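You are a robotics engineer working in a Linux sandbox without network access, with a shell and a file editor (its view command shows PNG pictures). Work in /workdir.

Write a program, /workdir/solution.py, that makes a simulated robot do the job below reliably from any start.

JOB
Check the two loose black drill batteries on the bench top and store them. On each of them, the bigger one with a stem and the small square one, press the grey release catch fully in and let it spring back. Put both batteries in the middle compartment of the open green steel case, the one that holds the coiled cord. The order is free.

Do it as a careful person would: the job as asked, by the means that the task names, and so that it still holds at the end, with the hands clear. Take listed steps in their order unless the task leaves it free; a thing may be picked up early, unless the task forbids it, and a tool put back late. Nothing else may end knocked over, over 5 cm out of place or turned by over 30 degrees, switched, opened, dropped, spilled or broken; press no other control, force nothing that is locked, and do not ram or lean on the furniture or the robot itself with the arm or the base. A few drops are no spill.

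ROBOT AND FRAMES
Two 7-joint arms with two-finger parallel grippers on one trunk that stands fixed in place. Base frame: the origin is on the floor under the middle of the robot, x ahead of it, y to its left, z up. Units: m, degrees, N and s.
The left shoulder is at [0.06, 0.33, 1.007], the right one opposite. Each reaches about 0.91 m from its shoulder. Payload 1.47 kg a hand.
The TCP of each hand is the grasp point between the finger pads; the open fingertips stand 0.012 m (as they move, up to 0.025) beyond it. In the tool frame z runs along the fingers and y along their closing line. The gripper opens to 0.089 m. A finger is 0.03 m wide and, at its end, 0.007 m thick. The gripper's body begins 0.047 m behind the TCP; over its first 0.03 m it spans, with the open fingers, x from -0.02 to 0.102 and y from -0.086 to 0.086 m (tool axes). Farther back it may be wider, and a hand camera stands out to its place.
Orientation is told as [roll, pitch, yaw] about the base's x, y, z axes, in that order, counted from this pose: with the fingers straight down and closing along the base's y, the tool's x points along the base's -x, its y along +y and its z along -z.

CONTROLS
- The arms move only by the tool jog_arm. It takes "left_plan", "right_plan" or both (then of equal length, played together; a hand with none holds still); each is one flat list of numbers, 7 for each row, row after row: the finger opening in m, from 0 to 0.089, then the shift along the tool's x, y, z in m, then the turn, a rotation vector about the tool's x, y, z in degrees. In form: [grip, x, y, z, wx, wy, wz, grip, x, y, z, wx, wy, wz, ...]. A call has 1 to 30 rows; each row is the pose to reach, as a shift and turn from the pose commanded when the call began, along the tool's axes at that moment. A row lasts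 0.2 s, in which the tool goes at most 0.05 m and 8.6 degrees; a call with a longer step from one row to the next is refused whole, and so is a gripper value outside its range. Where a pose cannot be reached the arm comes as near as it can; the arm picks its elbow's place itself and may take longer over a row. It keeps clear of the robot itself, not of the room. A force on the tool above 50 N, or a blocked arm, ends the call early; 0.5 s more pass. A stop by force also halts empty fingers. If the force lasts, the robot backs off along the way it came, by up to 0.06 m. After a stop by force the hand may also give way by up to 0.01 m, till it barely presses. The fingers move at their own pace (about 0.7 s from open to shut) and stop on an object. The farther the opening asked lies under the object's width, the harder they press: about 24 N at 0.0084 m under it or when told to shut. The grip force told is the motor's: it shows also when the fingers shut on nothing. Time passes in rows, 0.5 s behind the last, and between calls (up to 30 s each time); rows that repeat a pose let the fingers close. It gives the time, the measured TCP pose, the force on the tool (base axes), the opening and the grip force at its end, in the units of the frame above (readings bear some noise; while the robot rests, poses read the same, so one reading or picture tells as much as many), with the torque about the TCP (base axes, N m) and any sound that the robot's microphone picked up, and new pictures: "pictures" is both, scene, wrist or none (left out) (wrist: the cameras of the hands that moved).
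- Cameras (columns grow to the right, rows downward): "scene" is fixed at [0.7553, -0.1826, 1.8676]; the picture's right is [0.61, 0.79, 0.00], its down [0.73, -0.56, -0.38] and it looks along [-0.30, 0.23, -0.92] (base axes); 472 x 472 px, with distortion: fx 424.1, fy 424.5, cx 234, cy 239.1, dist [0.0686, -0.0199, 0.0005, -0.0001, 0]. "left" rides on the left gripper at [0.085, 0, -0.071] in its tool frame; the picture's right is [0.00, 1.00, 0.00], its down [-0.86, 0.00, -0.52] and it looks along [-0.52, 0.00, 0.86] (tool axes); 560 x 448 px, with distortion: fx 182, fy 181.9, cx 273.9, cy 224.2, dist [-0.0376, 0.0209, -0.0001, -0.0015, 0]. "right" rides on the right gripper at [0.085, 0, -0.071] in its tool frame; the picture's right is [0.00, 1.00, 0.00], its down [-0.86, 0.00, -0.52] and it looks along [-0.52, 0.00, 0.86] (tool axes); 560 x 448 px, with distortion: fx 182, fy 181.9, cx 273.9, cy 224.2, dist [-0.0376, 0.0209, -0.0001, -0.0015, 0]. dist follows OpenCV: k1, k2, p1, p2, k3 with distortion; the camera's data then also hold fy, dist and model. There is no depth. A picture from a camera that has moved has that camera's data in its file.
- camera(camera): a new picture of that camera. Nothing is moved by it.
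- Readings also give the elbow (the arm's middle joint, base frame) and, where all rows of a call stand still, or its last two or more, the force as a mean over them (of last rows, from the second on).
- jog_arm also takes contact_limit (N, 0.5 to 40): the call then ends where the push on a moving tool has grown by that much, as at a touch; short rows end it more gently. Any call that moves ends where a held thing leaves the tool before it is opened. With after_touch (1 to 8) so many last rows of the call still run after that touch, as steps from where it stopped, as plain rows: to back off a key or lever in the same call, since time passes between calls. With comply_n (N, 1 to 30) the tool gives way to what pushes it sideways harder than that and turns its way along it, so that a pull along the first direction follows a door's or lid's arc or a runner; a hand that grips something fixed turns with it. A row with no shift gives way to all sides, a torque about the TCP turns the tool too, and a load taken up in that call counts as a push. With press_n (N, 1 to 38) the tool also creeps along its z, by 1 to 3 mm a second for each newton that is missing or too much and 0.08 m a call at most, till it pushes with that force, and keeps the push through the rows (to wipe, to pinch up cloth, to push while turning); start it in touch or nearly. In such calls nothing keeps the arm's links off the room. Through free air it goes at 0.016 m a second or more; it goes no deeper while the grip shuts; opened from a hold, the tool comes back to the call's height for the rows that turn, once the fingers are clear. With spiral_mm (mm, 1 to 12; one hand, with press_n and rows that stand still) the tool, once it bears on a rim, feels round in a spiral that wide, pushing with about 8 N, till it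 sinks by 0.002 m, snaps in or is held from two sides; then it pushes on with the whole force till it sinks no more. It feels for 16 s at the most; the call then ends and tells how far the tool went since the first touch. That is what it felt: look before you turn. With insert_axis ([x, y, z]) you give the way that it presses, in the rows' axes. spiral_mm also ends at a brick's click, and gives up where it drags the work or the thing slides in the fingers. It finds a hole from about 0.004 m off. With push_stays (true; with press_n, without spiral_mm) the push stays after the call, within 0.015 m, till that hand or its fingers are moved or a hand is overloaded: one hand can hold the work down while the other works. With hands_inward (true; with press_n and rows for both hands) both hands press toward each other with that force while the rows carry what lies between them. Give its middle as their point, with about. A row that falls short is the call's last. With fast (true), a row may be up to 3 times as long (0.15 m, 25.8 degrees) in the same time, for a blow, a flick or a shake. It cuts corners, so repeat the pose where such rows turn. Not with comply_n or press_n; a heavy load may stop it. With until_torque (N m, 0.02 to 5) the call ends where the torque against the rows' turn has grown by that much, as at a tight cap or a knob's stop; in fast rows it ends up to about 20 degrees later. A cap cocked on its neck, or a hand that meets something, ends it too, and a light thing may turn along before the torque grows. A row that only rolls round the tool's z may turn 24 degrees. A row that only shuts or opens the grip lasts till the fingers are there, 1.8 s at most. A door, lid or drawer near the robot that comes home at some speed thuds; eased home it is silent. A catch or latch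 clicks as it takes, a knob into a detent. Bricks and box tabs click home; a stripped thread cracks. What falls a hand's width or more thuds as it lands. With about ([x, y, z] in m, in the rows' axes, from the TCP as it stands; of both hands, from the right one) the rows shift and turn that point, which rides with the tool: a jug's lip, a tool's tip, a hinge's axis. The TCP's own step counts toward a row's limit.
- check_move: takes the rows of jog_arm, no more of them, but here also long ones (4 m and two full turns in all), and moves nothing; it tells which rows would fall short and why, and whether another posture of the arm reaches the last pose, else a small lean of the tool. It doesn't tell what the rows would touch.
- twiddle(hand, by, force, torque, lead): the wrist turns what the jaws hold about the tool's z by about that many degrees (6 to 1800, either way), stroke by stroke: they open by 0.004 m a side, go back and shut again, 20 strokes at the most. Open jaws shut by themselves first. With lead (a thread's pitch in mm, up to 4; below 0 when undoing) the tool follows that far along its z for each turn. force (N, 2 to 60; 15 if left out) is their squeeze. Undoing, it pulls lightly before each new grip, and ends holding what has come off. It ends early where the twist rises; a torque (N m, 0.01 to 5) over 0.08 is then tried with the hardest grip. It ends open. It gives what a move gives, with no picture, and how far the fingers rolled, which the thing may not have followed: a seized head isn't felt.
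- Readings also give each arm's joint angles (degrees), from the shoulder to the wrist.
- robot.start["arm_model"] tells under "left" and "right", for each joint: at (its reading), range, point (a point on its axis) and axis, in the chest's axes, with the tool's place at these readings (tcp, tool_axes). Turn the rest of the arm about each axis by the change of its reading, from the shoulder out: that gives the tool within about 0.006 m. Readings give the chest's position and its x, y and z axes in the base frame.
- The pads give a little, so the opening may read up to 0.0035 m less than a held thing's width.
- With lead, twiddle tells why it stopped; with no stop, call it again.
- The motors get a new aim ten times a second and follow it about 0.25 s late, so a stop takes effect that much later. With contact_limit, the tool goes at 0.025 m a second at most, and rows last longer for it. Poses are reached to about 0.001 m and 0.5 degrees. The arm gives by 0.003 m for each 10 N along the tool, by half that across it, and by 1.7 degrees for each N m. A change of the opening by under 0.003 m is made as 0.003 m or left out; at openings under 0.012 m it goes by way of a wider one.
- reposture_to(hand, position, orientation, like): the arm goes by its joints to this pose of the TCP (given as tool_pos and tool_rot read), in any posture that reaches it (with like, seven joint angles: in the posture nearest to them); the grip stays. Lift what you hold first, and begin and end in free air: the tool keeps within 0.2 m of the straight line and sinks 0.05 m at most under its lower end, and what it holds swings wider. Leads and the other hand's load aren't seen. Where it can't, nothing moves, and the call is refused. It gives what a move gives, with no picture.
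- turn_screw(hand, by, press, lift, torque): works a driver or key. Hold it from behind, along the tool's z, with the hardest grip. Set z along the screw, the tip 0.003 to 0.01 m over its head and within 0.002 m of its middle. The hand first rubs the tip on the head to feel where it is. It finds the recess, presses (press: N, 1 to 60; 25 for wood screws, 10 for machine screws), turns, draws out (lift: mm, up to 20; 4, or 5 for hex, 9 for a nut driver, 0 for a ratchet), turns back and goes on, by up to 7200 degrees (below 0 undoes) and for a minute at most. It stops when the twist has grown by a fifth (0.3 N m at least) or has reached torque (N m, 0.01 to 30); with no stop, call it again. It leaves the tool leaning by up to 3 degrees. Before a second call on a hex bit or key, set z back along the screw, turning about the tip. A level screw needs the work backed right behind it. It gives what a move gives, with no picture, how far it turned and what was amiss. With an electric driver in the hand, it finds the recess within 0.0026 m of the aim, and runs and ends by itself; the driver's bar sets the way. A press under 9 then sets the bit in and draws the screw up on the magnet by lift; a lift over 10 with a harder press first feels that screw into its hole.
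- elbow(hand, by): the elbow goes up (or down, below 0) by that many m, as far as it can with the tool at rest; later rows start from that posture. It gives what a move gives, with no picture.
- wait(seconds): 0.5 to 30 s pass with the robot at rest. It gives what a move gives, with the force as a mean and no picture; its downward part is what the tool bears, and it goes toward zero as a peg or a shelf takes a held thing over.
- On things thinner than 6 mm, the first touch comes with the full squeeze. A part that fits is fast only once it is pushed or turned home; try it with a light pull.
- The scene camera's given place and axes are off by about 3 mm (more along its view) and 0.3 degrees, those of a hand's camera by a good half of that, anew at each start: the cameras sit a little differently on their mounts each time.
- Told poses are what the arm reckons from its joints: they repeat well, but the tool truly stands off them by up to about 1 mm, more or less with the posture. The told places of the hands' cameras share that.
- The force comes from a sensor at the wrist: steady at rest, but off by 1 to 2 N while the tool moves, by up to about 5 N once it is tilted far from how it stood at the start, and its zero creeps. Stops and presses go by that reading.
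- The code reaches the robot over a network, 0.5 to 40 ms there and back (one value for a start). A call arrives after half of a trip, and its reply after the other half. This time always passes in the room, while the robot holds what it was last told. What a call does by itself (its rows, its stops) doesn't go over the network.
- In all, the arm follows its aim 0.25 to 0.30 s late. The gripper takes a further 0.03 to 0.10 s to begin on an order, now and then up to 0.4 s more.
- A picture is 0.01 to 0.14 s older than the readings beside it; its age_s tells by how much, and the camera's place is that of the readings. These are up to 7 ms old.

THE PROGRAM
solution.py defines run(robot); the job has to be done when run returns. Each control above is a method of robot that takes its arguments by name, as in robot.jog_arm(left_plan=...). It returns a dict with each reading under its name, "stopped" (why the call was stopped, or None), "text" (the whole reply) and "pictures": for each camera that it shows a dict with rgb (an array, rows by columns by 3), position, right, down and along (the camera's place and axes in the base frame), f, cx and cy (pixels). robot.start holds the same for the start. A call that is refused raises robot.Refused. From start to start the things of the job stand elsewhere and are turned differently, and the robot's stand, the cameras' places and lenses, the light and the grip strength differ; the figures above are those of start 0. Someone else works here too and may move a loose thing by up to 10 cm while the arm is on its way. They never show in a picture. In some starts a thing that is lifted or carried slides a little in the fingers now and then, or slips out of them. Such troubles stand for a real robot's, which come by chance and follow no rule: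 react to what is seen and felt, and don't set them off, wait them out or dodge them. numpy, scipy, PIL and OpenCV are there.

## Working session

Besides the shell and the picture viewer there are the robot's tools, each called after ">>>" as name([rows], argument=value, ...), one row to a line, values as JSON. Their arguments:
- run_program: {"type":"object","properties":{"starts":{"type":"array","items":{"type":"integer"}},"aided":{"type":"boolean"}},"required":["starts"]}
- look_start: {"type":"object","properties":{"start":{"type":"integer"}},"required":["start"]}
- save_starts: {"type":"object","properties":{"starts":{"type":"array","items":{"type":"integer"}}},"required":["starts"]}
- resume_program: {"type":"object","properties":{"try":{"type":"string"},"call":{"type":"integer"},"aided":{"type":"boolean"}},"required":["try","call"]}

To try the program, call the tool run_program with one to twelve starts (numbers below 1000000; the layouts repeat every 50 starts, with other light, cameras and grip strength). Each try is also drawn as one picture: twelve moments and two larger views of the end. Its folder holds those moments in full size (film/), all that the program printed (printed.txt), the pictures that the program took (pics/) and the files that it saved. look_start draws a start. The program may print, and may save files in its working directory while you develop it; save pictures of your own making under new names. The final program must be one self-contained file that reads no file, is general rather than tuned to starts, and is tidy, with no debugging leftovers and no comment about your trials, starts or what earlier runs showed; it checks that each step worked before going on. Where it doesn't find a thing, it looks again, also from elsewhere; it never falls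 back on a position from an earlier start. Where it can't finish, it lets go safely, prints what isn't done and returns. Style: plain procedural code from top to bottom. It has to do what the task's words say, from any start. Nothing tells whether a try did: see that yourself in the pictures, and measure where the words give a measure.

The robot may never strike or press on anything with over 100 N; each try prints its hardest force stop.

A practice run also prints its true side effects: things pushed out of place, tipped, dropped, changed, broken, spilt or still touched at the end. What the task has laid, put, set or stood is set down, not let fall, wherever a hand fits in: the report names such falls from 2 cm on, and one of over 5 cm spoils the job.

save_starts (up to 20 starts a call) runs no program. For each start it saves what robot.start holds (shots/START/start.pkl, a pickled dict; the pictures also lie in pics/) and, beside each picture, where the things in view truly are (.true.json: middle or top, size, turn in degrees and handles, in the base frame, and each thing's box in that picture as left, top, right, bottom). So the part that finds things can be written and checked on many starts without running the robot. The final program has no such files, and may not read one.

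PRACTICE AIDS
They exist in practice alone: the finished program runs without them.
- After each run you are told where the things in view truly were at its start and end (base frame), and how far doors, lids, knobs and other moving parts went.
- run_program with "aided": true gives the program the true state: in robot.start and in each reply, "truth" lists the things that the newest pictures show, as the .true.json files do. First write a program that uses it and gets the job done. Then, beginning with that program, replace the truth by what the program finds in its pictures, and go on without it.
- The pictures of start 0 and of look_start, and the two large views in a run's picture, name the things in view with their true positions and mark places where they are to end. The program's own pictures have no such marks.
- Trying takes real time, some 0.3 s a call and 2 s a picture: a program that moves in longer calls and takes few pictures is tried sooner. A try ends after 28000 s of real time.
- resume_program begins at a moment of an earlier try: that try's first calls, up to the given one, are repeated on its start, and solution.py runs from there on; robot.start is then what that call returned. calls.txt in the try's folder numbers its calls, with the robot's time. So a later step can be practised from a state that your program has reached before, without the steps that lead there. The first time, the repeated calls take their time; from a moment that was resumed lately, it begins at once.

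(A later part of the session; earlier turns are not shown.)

View /workdir/pics/a.png

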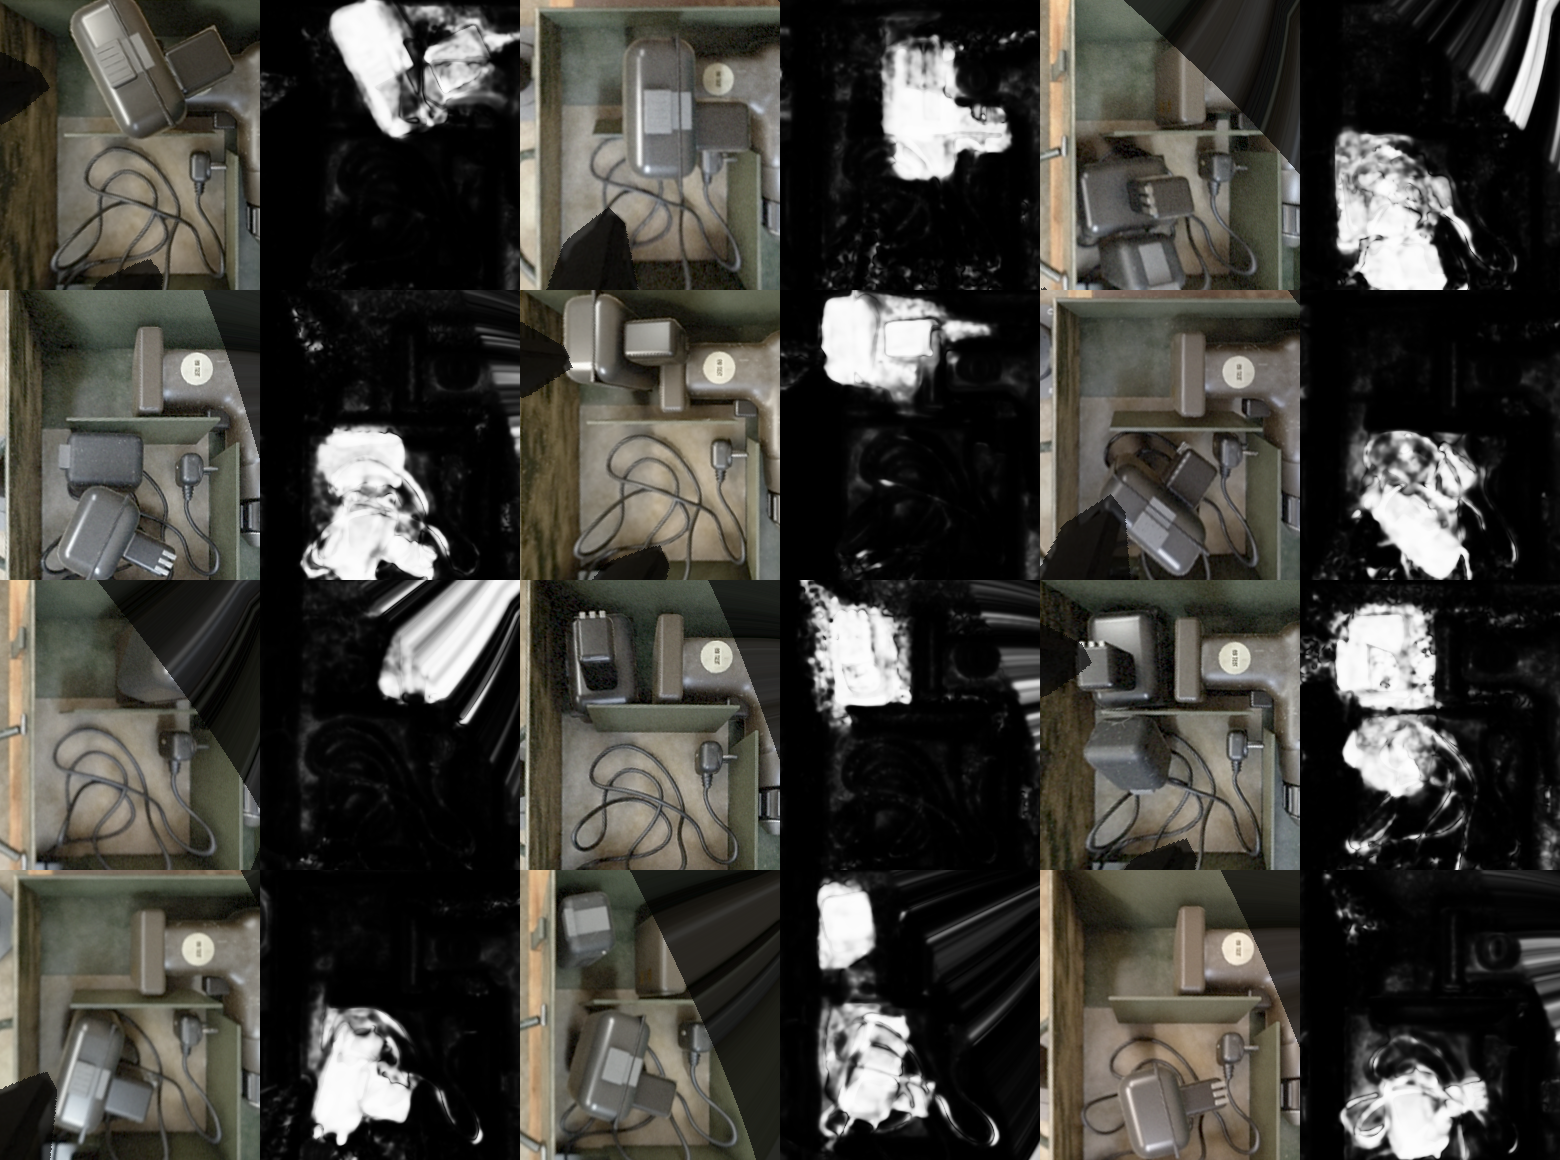

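```bash
cd /workdir && wc -l src/* dev/* && cat src/a_head.py
```

```text
  165 src/a_head.py
  191 src/b_arm.py
  364 src/c_vision.py
  180 src/d_plan.py
  124 dev/aided1.py
   24 dev/cam.py
   37 dev/common.py
   10 dev/fallen.py
   12 dev/feat.py
   13 dev/feat2.py
   67 dev/gather.py
   30 dev/kin.py
   31 dev/lib.py
   12 dev/mont.py
   49 dev/motion.py
   19 dev/ov1.py
   11 dev/ov2.py
    9 dev/ov3.py
   28 dev/sect.py
   18 dev/stat1.py
   19 dev/t1.py
   24 dev/t2.py
   20 dev/t3.py
   17 dev/tbench.py
   16 dev/tcal.py
    9 dev/tcase.py
   41 dev/tdim.py
   12 dev/tflip.py
   46 dev/tlog.py
    9 dev/tp.py
 1607 total
"""Press the release catch of two drill batteries and store both in the steel case.

A pose is a pair (position, axes) in the base frame, with the axes as columns.
Lengths are in m, angles in degrees, forces in N.
"""
import itertools

import cv2
import numpy as np
from scipy.spatial.transform import Rotation

UP = np.array([0.0, 0.0, 1.0])
FINGERS_DOWN = np.diag([-1.0, 1.0, -1.0])
HAND_CAMERA = np.array([0.085, 0.0, -0.071])
HANDS = ("right", "left")
OPEN = 0.089
BENCH = 0.85
# A finger's thickness at several distances from its tip.
FINGER_PROFILE = ((0.0, 0.007), (0.012, 0.009), (0.025, 0.0105), (0.038, 0.011),
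                  (0.047, 0.019), (0.06, 0.03), (0.072, 0.042))
CORNERS = np.array(list(itertools.product((-1.0, 1.0), repeat=3)))

# A battery is a set of rounded boxes (middle, half size, edge radius) in its own
# frame, whose z points up while it lies ready for the press.
PARTS = {
    "stem": {
        "body": ((-0.0225, 0.0, 0.0), (0.025, 0.05, 0.0355), 0.013),
        "stem": ((0.025, 0.015, 0.0), (0.0225, 0.018, 0.016), 0.0035),
        "seam": ((-0.0113, 0.0, 0.0), (0.001, 0.051, 0.036), 0.0003),
        "catch": ((-0.027, 0.0, 0.038), (0.0085, 0.0145, 0.0025), 0.0005),
        "tongue": ((-0.0115, 0.0, 0.0345), (0.0075, 0.0128, 0.0015), 0.0003),
    },
    "square": {
        "body": ((0.0, 0.0, 0.0), (0.04, 0.028, 0.023), 0.009),
        "catch": ((-0.039, 0.0, 0.018), (0.006, 0.012, 0.006), 0.0005),
        "tongue": ((-0.0395, 0.0, -0.001), (0.001, 0.0105, 0.013), 0.0003),
    },
}
# Where a battery can be held: the point between the pads and the closing axis.
HOLDS = {
    "stem": [((-0.0225, -0.021, 0.0), 0), ((-0.0225, 0.0, 0.0), 2)],
    "square": [((0.0, 0.0, 0.0), 1), ((0.0, 0.0, 0.0), 2)],
}

# The case's frame has its origin on the floor of the middle compartment, x toward
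# the lid. Its solid parts are boxes (low corner, high corner).
CASE_FLOOR = 0.854
CASE_RIM = 0.089
CASE_BOXES = [
    ((-0.103, -0.205, 0.0), (-0.098, 0.195, CASE_RIM)),  # front wall
    ((0.177, -0.205, 0.0), (0.182, 0.195, CASE_RIM)),  # back wall
    ((-0.103, -0.205, 0.0), (0.182, -0.2, CASE_RIM)),  # right wall
    ((-0.103, 0.19, 0.0), (0.182, 0.6, CASE_RIM)),  # left wall and the case beside it
    ((-0.056, -0.09, 0.0), (0.09, -0.086, 0.064)),  # right divider
    ((-0.03, 0.086, 0.0), (0.106, 0.09, 0.05)),  # left divider
    ((0.101, -0.065, 0.0), (0.106, 0.09, 0.06)),  # back divider
    ((-0.064, 0.094, 0.0), (0.104, 0.185, 0.082)),  # charger
    ((0.008, -0.182, 0.0), (0.031, -0.098, 0.057)),  # drill's foot
    ((0.03, -0.168, 0.0), (0.11, -0.114, 0.053)),  # drill's grip
    ((0.085, -0.115, 0.0), (0.11, -0.093, 0.04)),  # drill's trigger
    ((0.11, -0.19, 0.0), (0.172, 0.025, 0.057)),  # drill's motor and chuck
    ((0.056, -0.068, 0.0), (0.095, -0.032, 0.034)),  # plug
]
LID_HINGE = np.array([0.182, -0.005, CASE_RIM])
LID_LEAN = 31.0
LID_SIZE = (0.287, 0.4)
BAY_HALF = (0.095, 0.08)


# ---------------------------------------------------------------- geometry

def turn(vector):
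    """The rotation matrix of a rotation vector."""
    return cv2.Rodrigues(np.radians(np.asarray(vector, float)))[0]


def turn_vector(axes):
    return Rotation.from_matrix(axes).as_rotvec(degrees=True)


def heading(vector):
    return np.degrees(np.arctan2(vector[1], vector[0]))


def unit(vector):
    return vector / max(np.linalg.norm(vector), 1e-12)


def shortest_turn(source, target):
    """The rotation vector that takes one direction to another."""
    axis = np.cross(source, target)
    return unit(axis) * np.degrees(np.arctan2(np.linalg.norm(axis), source @ target))


def to_base(pose, points):
    return pose[0] + np.asarray(points) @ pose[1].T


def to_local(pose, points):
    return (np.asarray(points) - pose[0]) @ pose[1]


def shifted(pose, shift):
    return pose[0] + shift, pose[1]


def carried(pose, old, new):
    """Where a pose ends up that rides with a frame going from old to new."""
    return to_base(new, to_local(old, pose[0])), new[1] @ old[1].T @ pose[1]


def extent(name, axes, direction):
    """How far a battery with these axes reaches from its origin in a direction."""
    d = direction @ axes
    return max(d @ middle + np.abs(d) @ (np.array(half) - radius) + radius
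               for middle, half, radius in PARTS[name].values())


def lying(name, x, y, axes, floor=BENCH):
    """The pose of a battery that touches a level floor."""
    return np.array([x, y, floor + extent(name, axes, -UP)]), axes


def box_distance(points, middle, half, radius=0.0):
    """Signed distances from points to a rounded box."""
    d = np.abs(points - middle) - (np.asarray(half) - radius)
    return np.linalg.norm(np.maximum(d, 0), axis=-1) + np.minimum(d.max(-1), 0) - radius


def battery_distance(name, pose, points):
    local = to_local(pose, points)
    return np.min([box_distance(local, *part) for part in PARTS[name].values()], axis=0)


def case_distance(case, points):
    local = to_local(case, points)
    distances = [box_distance(local, np.add(low, high) / 2, np.subtract(high, low) / 2)
                 for low, high in CASE_BOXES]
    on_lid = to_local((LID_HINGE, turn([0, LID_LEAN, 0])), local)
    distances.append(box_distance(on_lid, (0, 0, LID_SIZE[0] / 2),
                                  (0.012, LID_SIZE[1] / 2, LID_SIZE[0] / 2)))
    return np.min(distances, axis=0)


def tip_length(opening):
    """How far the fingertips stand beyond the TCP: they swing on links."""
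    return np.sqrt(0.0547 ** 2 - (opening / 2 - 0.0095) ** 2) - 0.030


def finger_points(opening):
    """Points in the fingers and their knuckles, in the tool frame."""
    return np.array([(x, side * (opening / 2 + out), tip_length(opening) - back)
                     for back, thickness in FINGER_PROFILE
                     for out in np.linspace(0, thickness, 2 + int(thickness / 0.008))
                     for x in np.linspace(-0.014, 0.014, 5) for side in (-1, 1)])


def body_points():
    """Points on the gripper's body, its camera and the wrist, in the tool frame."""
    body = itertools.product((-0.02, 0.02), (-0.04, 0.0, 0.04), (-0.047,))
    camera = itertools.product((0.06, 0.08, 0.102), (-0.025, 0.0, 0.025), (-0.05, -0.09))
    wrist = itertools.product((-0.06, 0.0, 0.06), (-0.06, 0.0, 0.06), (-0.1, -0.15, -0.2, -0.28))
    return np.array([*body, *camera, *wrist])
```

```bash
cd /workdir && cat src/b_arm.py
```

```text
# ---------------------------------------------------------------- arm kinematics

def arm_model(start, hand):
    told = start["arm_model"][hand]
    chest = (np.array(start["chest position"]), np.array(start["chest axes"]).T)
    return {
        "at": np.array(told["at"]),
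        "range": np.array(told["range"]),
        "points": to_base(chest, told["point"]),
        "axes": np.array([unit(chest[1] @ axis) for axis in told["axis"]]),
        "tool": (to_base(chest, told["tcp"]),
                 turn(turn_vector(chest[1] @ np.array(told["tool_axes"]).T))),
    }


def forward(arm, joints):
    """The tool's pose and each joint's point and axis at these joint angles."""
    link = (np.zeros(3), np.eye(3))
    points, axes = [], []
    for point, axis, change in zip(arm["points"], arm["axes"], joints - arm["at"]):
        points.append(to_base(link, point))
        axes.append(link[1] @ axis)
        turned = link[1] @ turn(axis * change)
        link = (points[-1] - turned @ point, turned)
    tool = (to_base(link, arm["tool"][0]), link[1] @ arm["tool"][1])
    return tool, np.array(points), np.array(axes)


def posture(arm, pose):
    """Elbow-up joint angles for a tool pose, or None where it isn't in easy reach."""
    way = pose[0] - arm["points"][0]
    if np.linalg.norm(way - 0.247 * pose[1][:, 2]) > 0.72:
        return None
    joints = np.array([heading(way) * np.sign(arm["axes"][0][2]), 10, 0, 75, 0, 65, 0.0])
    tool, _, axes = forward(arm, joints)
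    have, want = tool[1][:, 0], pose[1][:, 0]
    joints[6] = np.degrees(np.arctan2(np.cross(have, want) @ axes[6], have @ want))
    for _ in range(20):
        tool, points, axes = forward(arm, joints)
        error = np.r_[pose[0] - tool[0], 0.3 * np.radians(turn_vector(pose[1] @ tool[1].T)),
                      -0.05 * np.radians(joints[2])]
        if np.abs(error[:6]).max() < 5e-4:
            easy = 42 < joints[3] < 165 and joints[5] > 15 and abs(joints[6]) < 135
            return joints if easy else None
        slope = np.vstack([np.cross(axes, tool[0] - points).T, 0.3 * axes.T, 0.05 * np.eye(7)[2]])
        step = np.degrees(np.linalg.solve(slope.T @ slope + 2e-4 * np.eye(7), slope.T @ error))
        joints = np.clip(joints + step * min(1, 30 / np.abs(step).max()), *arm["range"].T)
    return None


def outward(arm, position):
    """The level direction from the shoulder to a position."""
    return unit((position - arm["points"][0]) * [1, 1, 0])


def leant(arm, position, axes, lean):
    """Tool axes leant so that the fingers point away from the shoulder."""
    return turn(lean * np.cross(outward(arm, position), UP)) @ axes


def within_reach(arm, pose):
    """The pose, leant outward and drawn in no more than the arm needs to get there."""
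    for step in range(40):
        position = pose[0] - outward(arm, pose[0]) * 0.005 * step
        candidate = position, leant(arm, position, pose[1], min(1.5 * step, 30))
        if posture(arm, candidate) is not None:
            return candidate
    raise RuntimeError("a place is out of reach")


# ---------------------------------------------------------------- moving

def tool_pose(job, hand):
    reply = job["reply"]
    told = Rotation.from_euler("xyz", reply[hand + "_tool_rot"], degrees=True).as_matrix()
    return np.array(reply[hand + "_tool_pos"]), told @ FINGERS_DOWN


def reading(job, hand, name):
    return np.array(job["reply"][f"{hand}_{name}"])


def lean_and_yaw(arm, pose):
    """A tool pose's lean, and its yaw within the wrist's one turn of range."""
    lean = shortest_turn(-UP, pose[1][:, 2])
    yaw = heading((turn(-lean) @ pose[1] @ FINGERS_DOWN)[:, 0])
    seam = heading(outward(arm, pose[0]))
    return np.r_[lean, seam + (yaw - seam) % 360]


def between(arm, start, end, share):
    first, last = lean_and_yaw(arm, start), lean_and_yaw(arm, end)
    angles = first + (last - first) * share
    return (start[0] + (end[0] - start[0]) * share,
            turn(angles[:3]) @ turn(UP * angles[3]) @ FINGERS_DOWN)


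def line(arm, start, end, step):
    """Poses, one for each row, along a straight line."""
    change = lean_and_yaw(arm, end) - lean_and_yaw(arm, start)
    angle = np.linalg.norm(change[:3]) + abs(change[3])
    count = int(np.ceil(max(np.linalg.norm(end[0] - start[0]) / step, angle / 7.5, 1)))
    return [between(arm, start, end, (row + 1) / count) for row in range(count)]


def move(job, hand, *stations, step=0.04, touch=None):
    """Go through the stations. With touch, stop at that push and tell whether it came."""
    poses = []
    for start, end in zip((tool_pose(job, hand), *stations), stations):
        poses += line(job["arms"][hand], start, end, step)
    options = {"contact_limit": touch} if touch else {}
    for first in range(0, len(poses), 24):
        rows = poses[first:first + 24]
        here = tool_pose(job, hand)
        plan = [float(number) for position, axes in rows for number in
                (job["grip"][hand], *to_local(here, position), *turn_vector(here[1].T @ axes))]
        job["reply"] = job["robot"].jog_arm(**{hand + "_plan": plan}, **options)
        stopped = job["reply"]["stopped"]
        if stopped and touch and "left the tool" not in stopped:
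            return True
        if stopped:
            raise RuntimeError(stopped)
        position, axes = tool_pose(job, hand)
        if (np.linalg.norm(position - rows[-1][0]) > 0.012
                or np.linalg.norm(turn_vector(axes.T @ rows[-1][1])) > 4):
            raise RuntimeError(f"the {hand} arm fell short")
    return False


def nudge(job, hand, shift):
    """Shift the commanded pose, which differs from the measured one under load."""
    row = [job["grip"][hand], *(shift @ tool_pose(job, hand)[1]).tolist(), 0, 0, 0]
    job["reply"] = job["robot"].jog_arm(**{hand + "_plan": row * 3})


def settle(job, hand, pose):
    """Go to a pose and take out what is left of the error."""
    for _ in range(3):
        move(job, hand, pose)
        if np.linalg.norm(tool_pose(job, hand)[0] - pose[0]) < 0.0005:
            return


def set_grip(job, hand, opening):
    """Move the fingers alone and give the opening that they reach."""
    job["grip"][hand] = opening = float(np.clip(opening, 0.0, OPEN))
    job["reply"] = job["robot"].jog_arm(**{hand + "_plan": [opening, 0, 0, 0, 0, 0, 0] * 2})
    return float(reading(job, hand, "width"))


def rest_pose(hand):
    side = 1 if hand == "left" else -1
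    return np.array([0.36, 0.36 * side, 1.19]), turn([0, -20, 0]) @ turn(UP * 180) @ FINGERS_DOWN


def reposture(job, hand):
    """Go by the joints to the rest pose, with the elbow up and the wrist in mid range."""
    position, axes = pose = rest_pose(hand)
    angles = Rotation.from_matrix(axes @ FINGERS_DOWN).as_euler("xyz", degrees=True)
    job["reply"] = job["robot"].reposture_to(
        hand=hand, position=position.tolist(), orientation=angles.tolist(),
        like=posture(job["arms"][hand], pose).tolist())


def rise(job, hand, height):
    """Go straight up, as far as the arm's reach allows that, to at least this height."""
    pose = tool_pose(job, hand)
    if pose[0][2] < height - 0.005:
        above = shifted(pose, UP * (height - pose[0][2]))
        move(job, hand, within_reach(job["arms"][hand], above))


def park(job, hand):
    if np.linalg.norm(tool_pose(job, hand)[0] - rest_pose(hand)[0]) > 0.01:
        rise(job, hand, 1.02)
        move(job, hand, rest_pose(hand))


def travel(job, hand, pose):
    """Bring an empty hand to a pose, high over the case and the things on the bench."""
    park(job, "left" if hand == "right" else "right")
    arm, here = job["arms"][hand], tool_pose(job, hand)
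    swing = abs(lean_and_yaw(arm, here)[3] - lean_and_yaw(arm, pose)[3])
    if np.linalg.norm((here[0] - pose[0])[:2]) > 0.04 or swing > 20:
        rise(job, hand, 0.99)
        above = within_reach(arm, shifted(pose, UP * max(0.0, 0.99 - pose[0][2])))
        move(job, hand, above, pose)
    else:
        move(job, hand, pose)
```

```bash
cd /workdir && cat src/c_vision.py
```

```text
# ---------------------------------------------------------------- pictures

PIXEL = 0.001


def project(picture, points):
    """The columns and rows at which points show in a picture."""
    axes = np.array([picture["right"], picture["down"], picture["along"]])
    rays = (points - np.array(picture["position"])) @ axes.T
    x, y = (rays[..., i] / np.maximum(rays[..., 2], 0.001) for i in (0, 1))
    k1, k2, p1, p2, k3 = picture.get("dist", np.zeros(5))
    square = np.minimum(x * x + y * y, 5.0)
    radial = 1 + square * (k1 + square * (k2 + square * k3))
    across = x * radial + 2 * p1 * x * y + p2 * (square + 2 * x * x)
    down = y * radial + 2 * p2 * x * y + p1 * (square + 2 * y * y)
    return np.stack([picture["cx"] + picture["f"] * across,
                     picture["cy"] + picture.get("fy", picture["f"]) * down], -1)


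def blur(image, width):
    return cv2.GaussianBlur(np.float32(image), (0, 0), width)


def free_of_hand(picture, tool, opening):
    """The part of a hand camera's picture that the gripper leaves free."""
    free = np.ones(picture["rgb"].shape[:2], np.uint8)
    fingers = finger_points(opening)
    body = CORNERS * (0.02, 0.075, 0.01) + (0.012, 0, -0.06)
    for part in (fingers[fingers[:, 1] > 0], fingers[fingers[:, 1] < 0], body):
        cv2.fillConvexPoly(free, cv2.convexHull(np.int32(project(picture, to_base(tool, part)))), 0)
    free[int(project(picture, to_base(tool, (0.02, 0, -0.044)))[1]):] = 0
    return cv2.erode(free, np.ones((5, 5), np.uint8))


def top_view(picture, frame, half, pixel=PIXEL):
    """A picture redrawn on a level square about a frame's origin, in log colours.

    Its columns run along the frame's x and its rows along y.
    """
    steps = np.arange(-round(half / pixel), round(half / pixel) + 1) * pixel
    points = to_base(frame, np.stack(np.broadcast_arrays(steps, steps[:, None], 0.0), -1))
    source = np.float32(project(picture, points))
    colour = np.log(np.float32(picture["rgb"]) + 6)
    return {"frame": frame, "pixel": pixel, "points": points, "eye": np.array(picture["position"]),
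            "colour": cv2.remap(colour, source, None, cv2.INTER_CUBIC, borderMode=cv2.BORDER_REPLICATE),
            "seen": cv2.remap(picture["free"], source, None, cv2.INTER_NEAREST) > 0}


def gradients(view, width):
    colour = blur(view["colour"], width)
    return np.gradient(colour, axis=1), np.gradient(colour, axis=0)


def camera_offset(picture, tool, opening):
    """How far a hand camera sits off its told place along the closing line.

    The two fingers mirror each other about the tool's true middle.
    """
    frame = to_base(tool, (0.013, 0, -0.012)), tool[1][:, [1, 2, 0]]
    view = top_view(picture, frame, 0.075, 0.00025)
    local = to_local(frame, view["points"])
    outer_sides = (np.abs(np.abs(local[..., 0]) - opening / 2 - 0.014) < 0.011) & (np.abs(local[..., 1]) < 0.028)
    slope = np.tanh(gradients(view, 1.5)[0].mean(-1) / 0.05) * outer_sides
    shifts = np.arange(-56, 57)
    mirrored = [-(slope * np.roll(slope[:, ::-1], shift, 1)).sum() for shift in shifts]
    return -shifts[np.argmax(mirrored)] * view["pixel"] / 2


def edge_map(view, width):
    """Edges as (cos, sin) of twice their normal's angle, times a strength of up to about 1."""
    across, down = gradients(view, 0.9)
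    xx, yy, xy = (across * across).sum(-1), (down * down).sum(-1), (across * down).sum(-1)
    scale = view["seen"] / (blur(xx + yy, 2.5) + 0.003)
    return blur(np.dstack([(xx - yy) * scale, 2 * xy * scale]), width)


def in_view(view, points):
    """The columns and rows at which points show in a top view."""
    eye, local = to_local(view["frame"], view["eye"]), to_local(view["frame"], points)
    scale = eye[2] / np.maximum(eye[2] - local[..., 2:], 0.01)
    spots = (eye[:2] + (local[..., :2] - eye[:2]) * scale) / view["pixel"]
    return np.float32(spots + len(view["seen"]) // 2)


def read(image, spots):
    return cv2.remap(image, spots, None, cv2.INTER_LINEAR)


def ray_entry(start, way, middle, half):
    """The share of the way at which rays enter a box; 2 for those that miss it."""
    enter, leave = 0.0, 1.0
    for i in range(3):
        step = 1 / (way[..., i] + 1e-9)
        centre, reach = (middle[i] - start[..., i]) * step, half[i] * np.abs(step)
        enter, leave = np.maximum(enter, centre - reach), np.minimum(leave, centre + reach)
    return np.where(enter < leave, enter, 2.0)


def edge_fit(view, edges, spots, planes):
    """The edge strength at spots, times the length, along lines given by their planes of sight."""
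    x, y = np.moveaxis(planes @ view["frame"][1][:, :2], -1, 0)
    found = read(edges, spots)
    return (found[..., 0] * (x * x - y * y) + found[..., 1] * 2 * x * y) / (np.hypot(x, y) + 1e-9)


def rated(score, positions, axes):
    """A score for many poses, worked out a few hundred at a time."""
    return np.concatenate([score(np.float32(positions[i:i + 400]), np.float32(axes[i:i + 400]))
                           for i in range(0, len(positions), 400)])


def best_of(score, positions, axes, count):
    best = np.argsort(-rated(score, positions, axes))[:count]
    return positions[best], axes[best]


def improved(score, positions, axes, spread, rounds):
    """Poses, each led uphill in score by rounds of trials that gather about their best.

    The spread gives the first trials' reach, along and about the base's axes.
    """
    free = np.diag(spread)[np.nonzero(spread)]
    count, random = 12 * len(free), np.random.default_rng(0)
    means = np.zeros((len(positions), 1, len(free)))
    scatter = np.tile(np.eye(len(free)), (len(positions), 1, 1))

    def posed(trials):
        changes = trials @ free
        turns = Rotation.from_rotvec(changes[..., 3:].reshape(-1, 3), degrees=True).as_matrix()
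        return ((positions[:, None] + changes[..., :3]).reshape(-1, 3),
                turns @ axes.repeat(trials.shape[1], 0))

    for _ in range(rounds):
        steps = random.normal(size=(count, len(free))) @ np.linalg.cholesky(scatter).swapaxes(1, 2)
        order = np.argsort(-rated(score, *posed(means + steps)).reshape(-1, count))
        good = np.take_along_axis(steps, order[:, :count // 5, None], 1)
        means += good.mean(1, keepdims=True)
        scatter = 0.35 * scatter + 0.65 * good.swapaxes(1, 2) @ good / good.shape[1]
    return posed(means)


def turned_copies(positions, axes, yaws):
    """Every pairing of the positions with the axes turned by the yaws."""
    turns = np.array([turn(UP * yaw) @ axes for yaw in yaws])
    return np.repeat(positions, len(turns), 0), np.tile(turns, (len(positions), 1, 1))


# ---------------------------------------------------------------- finding the case

def case_samples():
    """Points on the edges that mark the case, each with its stretch of edge."""
    rim = [(-0.1005, -0.2025, CASE_RIM), (0.18, -0.2025, CASE_RIM), (0.18, 0.192, CASE_RIM),
           (-0.1005, 0.192, CASE_RIM)]
    lines = [*zip(rim, rim[1:] + rim[:1]),
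             ((-0.056, -0.0885, 0.064), (0.09, -0.0885, 0.064)),
             ((-0.056, -0.086, 0.0), (0.09, -0.086, 0.0)),
             ((0.104, -0.065, 0.06), (0.104, 0.09, 0.06)),
             ((0.101, -0.065, 0.0), (0.101, 0.08, 0.0))]
    points, stretches = [], []
    for start, end in np.array(lines):
        count = round(np.linalg.norm(end - start) / 0.025)
        points += [start + (end - start) * (i + 0.5) / count for i in range(count)]
        stretches += [(end - start) / count] * count
    return np.float32(points), np.float32(stretches)


def case_score(views, width):
    """A function that tells how well poses of the case fit the views' edges, from 0 to about 1."""
    points, stretches = case_samples()
    maps = [edge_map(view, width) for view in views]

    def score(positions, axes):
        placed = positions[:, None] + points @ axes.swapaxes(1, 2)
        total = 0.0
        for view, edges in zip(views, maps):
            planes = np.cross(stretches @ axes.swapaxes(1, 2), np.float32(view["eye"]) - placed)
            fits = edge_fit(view, edges, in_view(view, placed), planes)
            total += (fits / np.linalg.norm(planes[..., :2], axis=-1)).mean(-1)
        return total / len(views)
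    return score


def search_case(pictures):
    """The likeliest pose of the case on the whole bench, and how well it fits."""
    frame = np.array([0.6, 0.1, CASE_FLOOR + CASE_RIM]), np.eye(3)
    views = [top_view(picture, frame, 0.66, 0.003) for picture in pictures]
    spots = np.mgrid[0.35:0.8:0.012, -0.3:0.55:0.012, CASE_FLOOR:1].reshape(3, -1).T
    rough = case_score(views, 2.0)
    poses = best_of(rough, *turned_copies(spots, np.eye(3), range(-30, 31, 5)), 40)
    poses = improved(rough, *poses, (0.006, 0.006, 0, 0, 0, 2.5), 4)
    fine = case_score(views, 0.6)
    positions, axes = best_of(fine, *improved(fine, *poses, (0.003, 0.003, 0, 0, 0, 1), 5), 1)
    return (positions[0], axes[0]), rated(fine, positions, axes)[0]


def refine_case(pictures, case):
    """The pose of the case near a guess, from close pictures, and how well it fits."""
    frame = to_base(case, (0.04, 0, CASE_RIM)), np.eye(3)
    views = [top_view(picture, frame, 0.27, 0.0015) for picture in pictures]
    spots = case[0] + np.mgrid[-0.03:0.031:0.005, -0.03:0.031:0.005, 0:1].reshape(3, -1).T
    poses = best_of(case_score(views, 2.0), *turned_copies(spots, case[1], range(-6, 7, 2)), 12)
    fine = case_score(views, 0.8)
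    positions, axes = best_of(fine, *improved(fine, *poses, (0.003, 0.003, 0, 0, 0, 1), 7), 1)
    return (positions[0], axes[0]), rated(fine, positions, axes)[0]


# ---------------------------------------------------------------- fitting a battery

def solid_parts(name):
    return [PARTS[name][part] for part in ("body", "stem") if part in PARTS[name]]


def spread_along(half, spacing):
    count = max(2, round(2 * half / spacing))
    return (np.arange(count) * 2 + 1 - count) * half / count, 2 * half / count


def surface_samples(name, spacing=0.016):
    """Points on a battery's surface, each with its normal times the area that it stands for."""
    points, areas = [], []
    for (middle, half, radius), axis, side in itertools.product(solid_parts(name), range(3), (-1, 1)):
        firsts, first_step = spread_along(half[axis - 2], spacing)
        seconds, second_step = spread_along(half[axis - 1], spacing)
        inner = np.array(half) - radius
        for first, second in itertools.product(firsts, seconds):
            point = np.roll([side * half[axis], first, second], axis)
            core = np.clip(point, -inner, inner)
            points.append(middle + core + radius * unit(point - core))
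            areas.append(np.roll([side * first_step * second_step, 0, 0], axis))
    return np.float32(points), np.float32(areas)


def edge_samples(name, spacing=0.014):
    """Points in a battery's edges, each with its stretch of edge and the edge's outward radii."""
    points, stretches, radii = [], [], []
    for (middle, half, radius), axis in itertools.product(PARTS[name].values(), range(3)):
        inner = np.array(half) - radius
        places, step = spread_along(inner[axis], spacing)
        for place, sides in itertools.product(places, itertools.product((-1, 1), repeat=2)):
            outward_sides = np.roll([0, *sides], axis)
            point = middle + outward_sides * inner + np.eye(3)[axis] * place
            on_surface = point + radius * unit(outward_sides)
            if step > 0.003 and battery_distance(name, (0, np.eye(3)), on_surface) > -0.001:
                points.append(point)
                stretches.append(np.eye(3)[axis] * step)
                radii.append(outward_sides * radius)
    return np.float32(points), np.float32(stretches), np.float32(radii)


def sighted(name, view, positions, axes, points, eyes):
    """Where points of a battery show for many poses, and how large; 0 where they are hidden."""
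    sight = eyes - points
    placed = positions[:, None] + points @ axes.transpose(0, 2, 1)
    spots = in_view(view, placed)
    visible = placed[..., 2] > read(view["cover"], spots)
    for middle, half, radius in solid_parts(name):
        visible &= ray_entry(points, sight, middle, np.subtract(half, 0.45 * radius)) > 1
    drop = np.maximum(view["eye"][2] - placed[..., 2], 0.01)
    return spots, visible * (view["eye"][2] - view["frame"][0][2]) / drop, drop


def pale_map(view):
    """From -1 to 1 for each pixel: whether it stands out from a battery as its grey catch does."""
    light, weight = view["colour"].mean(-1), np.maximum(view["evidence"], 0.001)
    width = 0.012 / view["pixel"]
    paler = light - blur(light * weight, width) / blur(weight, width)
    return np.clip(np.minimum((paler - 0.1) / 0.2, 1 + 2 * view["evidence"]), -1, 1) * view["seen"]


def battery_score(name, views, width):
    """A function that tells how well poses of a battery explain the views, up to about 1.

    It adds the evidence within the battery's outline to the strength of its edges.
    """
    surface, areas = surface_samples(name)
    cores, stretches, radii = edge_samples(name)
    usual_area = np.abs(areas).sum() / 4
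    usual_length = np.abs(stretches).sum() / 3
    middle, half, _ = PARTS[name]["catch"]
    catch = np.float32(middle + np.multiply(half, [(-0.4, side, 1.02) for side in (-0.6, 0, 0.6)]))
    maps = [(blur(view["evidence"], 1 + width), edge_map(view, width), blur(pale_map(view), width))
            for view in views]

    def score(positions, axes):
        total = 0.0
        for view, (evidence, edges, pale) in zip(views, maps):
            eyes = np.float32((view["eye"] - positions)[:, None] @ axes)
            spots, scale, drop = sighted(name, view, positions, axes, surface, eyes)
            shown = np.maximum(((eyes - surface) * areas).sum(-1), 0) * scale ** 2 / drop
            total += AREA_WEIGHT * (shown * read(evidence, spots)).sum(-1) / usual_area

            spots, scale, drop = sighted(name, view, positions, axes, catch, eyes)
            total += CATCH_WEIGHT * ((scale > 0) * read(pale, spots)).mean(-1)

            faces_shown = ((eyes - cores) * radii > 0).sum(-1)
            planes = np.cross(stretches, eyes - cores)
            rims = cores + radii * np.abs(planes) / np.linalg.norm(planes, axis=-1, keepdims=True)
            spots, scale, drop = sighted(name, view, positions, axes, rims, eyes)
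            fits = edge_fit(view, edges, spots, planes @ axes.swapaxes(1, 2)) * scale / drop
            total += EDGE_WEIGHT * (fits * np.float32([0, 1, CREASE])[faces_shown]).sum(-1) / usual_length
        return total / len(views)
    return score


def cover_heights(job, name, view):
    """For each pixel, the height under which the case or the other battery hides things."""
    boxes = [(job["case"], np.add(low, high) / 2, np.subtract(high, low) / 2)
             for low, high in CASE_BOXES]
    if job["poses"].get(other(name)):
        boxes += [(job["poses"][other(name)], middle, np.subtract(half, 0.3 * radius))
                  for middle, half, radius in solid_parts(other(name))]
    eye, way = view["eye"], view["points"] - view["eye"]
    way = np.float32(way * (BENCH - 0.02 - eye[2]) / way[..., 2:])
    share = 1.0
    for pose, middle, half in boxes:
        share = np.minimum(share, ray_entry(to_local(pose, eye), way @ pose[1], middle, half))
    return np.float32(eye[2] + share * way[..., 2] - 0.004)


def bench_evidence(view):
    """From -1 to 1 for each pixel: how much it looks like a battery and unlike the brown bench."""
    red, green, blue = np.moveaxis(blur(view["colour"], 0.001 / view["pixel"]), -1, 0)
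    light = (red + green + blue) / 3
    traits = np.dstack([red - green + 0.12 * light, 2 * green - red - blue, light])
    seen = traits[view["seen"] & (view["cover"] < BENCH)]
    if len(seen) < 100:
        return np.zeros_like(light)
    bench = np.median(seen[np.abs(seen[:, 0] - np.percentile(seen[:, 0], 70)) < 0.07], axis=0)
    browner, greener, lighter = np.moveaxis(traits - bench, -1, 0)
    evidence = np.minimum((-0.11 - browner) / 0.05, (0.15 - greener) / 0.05)
    return np.clip(evidence, -1, np.clip((0.9 - lighter) / 0.4, 0, 1)) * view["seen"]


def bench_view(job, name, picture, middle, half, pixel=PIXEL):
    view = top_view(picture, (middle, np.eye(3)), half, pixel)
    view["cover"] = cover_heights(job, name, view)
    view["evidence"] = bench_evidence(view)
    return view


def fit_flat(name, views, spots, axes, yaws):
    """The best pose for a battery that lies on the bench near one of the spots, and its score."""
    spots = np.c_[spots[:, :2], np.full(len(spots), lying(name, 0, 0, axes)[0][2])]
    rough, fine = battery_score(name, views, 2.5), battery_score(name, views, 0.6)
    poses = best_of(rough, *turned_copies(spots, axes, yaws), 10)
    poses = improved(rough, *poses, (0.004, 0.004, 0, 0, 0, 6), 4)
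    poses = improved(fine, *poses, (0.0015, 0.0015, 0, 0, 0, 2), 7)
    positions, axes = best_of(fine, *poses, 1)
    return (positions[0], axes[0]), rated(fine, positions, axes)[0]


def likely_spots(views, spacing, least=0.3):
    """Points, so far apart, at which the views together show something like a battery."""
    stride = round(spacing / views[0]["pixel"])
    evidence = sum(view["evidence"] for view in views) / np.maximum(sum(view["seen"] for view in views), 1)
    solid = blur(evidence, 0.012 / views[0]["pixel"])[::stride, ::stride]
    return views[0]["points"][::stride, ::stride][solid >= min(least, solid.max())]


def other(name):
    return "stem" if name == "square" else "square"


AREA_WEIGHT, EDGE_WEIGHT, CREASE, CATCH_WEIGHT = 0.5, 0.5, 0.4, 0.05
```

```bash
cd /workdir && cat src/d_plan.py
```

```text
# ---------------------------------------------------------------- planning

def other(name):
    return "stem" if name == "square" else "square"


def gap_to_things(job, name, points):
    """The least gap from points to the case and to the battery that isn't named."""
    gaps = [case_distance(job["case"], points).min()]
    if job["poses"].get(other(name)):
        gaps.append(battery_distance(other(name), job["poses"][other(name)], points).min())
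    return min(gaps)


def room(job, name, tool, opening):
    """The least gap between the hand and all that is known to stand around a battery."""
    body = to_base(tool, body_points())
    points = np.vstack([to_base(tool, finger_points(opening)), body])
    return min(gap_to_things(job, name, points), points[:, 2].min() - CASE_FLOOR,
               body[:, 2].min() - BENCH - 0.04)


def closing_along(direction):
    """The two sets of tool axes with the fingers down and closing along a direction."""
    yaw = heading(direction)
    return [turn(UP * (yaw + quarter)) @ FINGERS_DOWN for quarter in (90, -90)]


def feasible(job, hand, name, tool, opening, run_up):
    """Whether a hand reaches a pose from run_up above it, and fits there."""
    poses = tool, shifted(tool, UP * run_up)
    return (all(room(job, name, pose, opening) > 0.002 for pose in poses)
            and all(posture(job["arms"][hand], pose) is not None for pose in poses))


def plan_fingertip_press(job, hand):
    """The tool pose at which the shut fingertips just touch the stem battery's catch."""
    battery, arm = job["poses"]["stem"], job["arms"][hand]
    middle, half, _ = PARTS["stem"]["catch"]
    spot = to_base(battery, np.add(middle, (-0.002, 0, half[2])))
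    choices = closing_along(battery[1][:, 0])
    choices.sort(key=lambda axes: -axes[:, 0] @ outward(arm, spot))
    for lean, upright in itertools.product(range(0, 46, 5), choices):
        axes = leant(arm, spot, upright, lean)
        lowest = np.clip(-axes[2, :2] / 0.08, -1, 1) * (0.012, 0.005)
        tool = spot - axes @ (*lowest, tip_length(0.0)), axes
        if feasible(job, hand, "stem", tool, 0.0, 0.03):
            return tool
    return None


def plan_squeeze(job, hand):
    """The tool pose at which the open fingers span the square battery and its catch."""
    battery, arm = job["poses"]["square"], job["arms"][hand]
    spot = to_base(battery, (-0.0025, 0, 0.007))
    choices = closing_along(battery[1][:, 0])
    choices.sort(key=lambda axes: -axes[:, 0] @ outward(arm, spot))
    for lean, upright in itertools.product(sorted(range(-30, 31, 10), key=abs), choices):
        axes = upright @ turn([0, lean, 0])
        tool = spot - axes[:, 2] * tip_length(OPEN), axes
        if feasible(job, hand, "square", tool, OPEN, 0.035):
            return tool
    return None


def grasps(job, hand, name, lean, side):
    """Ways to take a battery with the hand leant so far: (tool pose, width, opening)."""
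    battery = job["poses"][name]
    top = battery[0][2] + extent(name, battery[1], UP)
    for point, axis in HOLDS[name]:
        across = battery[1][:, axis]
        if abs(across[2]) > 0.6:
            continue
        width = 2 * PARTS[name]["body"][1][axis]
        tip = to_base(battery, point)
        tip[2] = top - (0.04 if name == "stem" else 0.028)
        choices = closing_along(across)
        choices.sort(key=lambda axes: -axes[:, 0] @ outward(job["arms"][hand], tip))
        for upright in choices:
            level = turn(shortest_turn(upright[:, 1], across * np.sign(across @ upright[:, 1])))
            axes = level @ upright @ turn([0, lean, 0]) @ turn([side, 0, 0])
            tool = tip - axes[:, 2] * tip_length(width), axes
            for opening in (min(OPEN, width + 0.03), width + 0.012):
                if feasible(job, hand, name, tool, opening, 0.04):
                    yield tool, width, opening
                    break


def bay_places(job, name):
    """Poses in the middle compartment for a battery, off the plug's end of the cord."""
    case = job["case"]
    x, y, yaws = (-0.038, -0.0125, (90,)) if name == "stem" else (SQX, 0.036, (90, -90))
    x, y, _ = to_base(case, (x, y, 0))
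    return [lying(name, x, y, case[1] @ turn(UP * yaw), CASE_FLOOR + 0.006) for yaw in yaws]


def bench_places(job, name):
    """Free poses on the bench beside the case, the nearest to the left arm first."""
    spots = sorted(itertools.product((-0.03, 0.0, 0.04), (-0.30, -0.33, -0.37, -0.41)),
                   key=lambda spot: spot[0] - spot[1])
    neighbour = job["poses"].get(other(name))
    for x, y in spots:
        spot = to_base(job["case"], (x, y, 0))
        if neighbour is None or np.linalg.norm((neighbour[0] - spot)[:2]) > 0.12:
            for yaw in (90, 45, 0, -45, 135, -90):
                yield lying(name, spot[0], spot[1], turn(UP * yaw))


def plan_store(job, hands, name, leans):
    """A hand, a grasp and a place in the compartment that this hand can both reach."""
    for lean, hand in itertools.product(leans, hands):
        for tool, width, opening in grasps(job, hand, name, *lean):
            for place in bay_places(job, name):
                there = carried(tool, job["poses"][name], place)
                if feasible(job, hand, name, there, width + 0.006, 0.1):
                    return {"hand": hand, "tool": tool, "width": width, "opening": opening,
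                            "place": place, "into_case": True}
    return None


def plan_relay(job, hands, name, leans):
    """A hand, a grasp and a place on the bench from which a battery can be stored."""
    places = (place for place in bench_places(job, name)
              if plan_store({**job, "poses": {**job["poses"], name: place}},
                            HANDS, name, leans_up_to(10, 0)))
    places = list(itertools.islice(places, 6))
    for lean, hand in itertools.product(leans, hands):
        for tool, width, opening in grasps(job, hand, name, *lean):
            for place in places:
                there = carried(tool, job["poses"][name], place)
                if feasible(job, hand, name, there, opening, 0.04):
                    return {"hand": hand, "tool": tool, "width": width, "opening": opening,
                            "place": place, "into_case": False}
    return None


def leans_up_to(lean, side):
    """Leans about the closing line and across it, the least first."""
    leans = itertools.product(range(-lean, lean + 1, 10), range(-side, side + 1, 6))
    return sorted(leans, key=lambda pair: abs(pair[0]) + 5 * abs(pair[1]))


def plan_carry(job, hands, name, strained):
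    """The next carry of a battery: into the case if it can be, else nearer to it."""
    leans = leans_up_to(40, 18) if strained else leans_up_to(20, 0)
    return plan_store(job, hands, name, leans) or plan_relay(job, hands, name, leans)


def surface_points(name):
    """Points on the corners, edges and faces of a battery's parts, in its own frame."""
    grid = np.array(list(itertools.product((-1, -0.5, 0, 0.5, 1), repeat=3)))
    grid = grid[np.abs(grid).max(1) == 1]
    return np.vstack([middle + grid * half for part, (middle, half, _) in PARTS[name].items()
                      if part in ("body", "stem")])


def carry_path(job, hand, name, held, there):
    """Tool poses from here to above there, as low as the things below allow."""
    arm, here = job["arms"][hand], tool_pose(job, hand)
    stations = [here, there]
    start, end = to_local(job["case"], [here[0], there[0]])
    if start[1] < -0.33 and end[1] > -0.2:
        share = (-0.3 - start[1]) / (end[1] - start[1])
        beside = to_base(job["case"], (max(end[0], -0.02), -0.3, start[2]))
        stations.insert(1, (beside, between(arm, here, there, max(share, 0.7))[1]))
    poses = [here] + [pose for first, last in zip(stations, stations[1:])
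                      for pose in line(arm, first, last, 0.025)]
    load = np.vstack([to_base(held, surface_points(name)), finger_points(job["width"])])
    heights = []
    for position, axes in poses:
        points = to_base((position, axes), load)
        rise_by = BENCH + 0.035 - points[:, 2].min()
        while gap_to_things(job, name, points + UP * rise_by) < 0.015 and rise_by < 0.2:
            rise_by += 0.005
        heights.append(position[2] + max(rise_by, 0.0))
    heights = [max(heights[max(0, i - 1):i + 2]) for i in range(len(heights))]
    return [within_reach(arm, (np.r_[position[:2], height], axes))
            for (position, axes), height in zip(poses, heights)]
```

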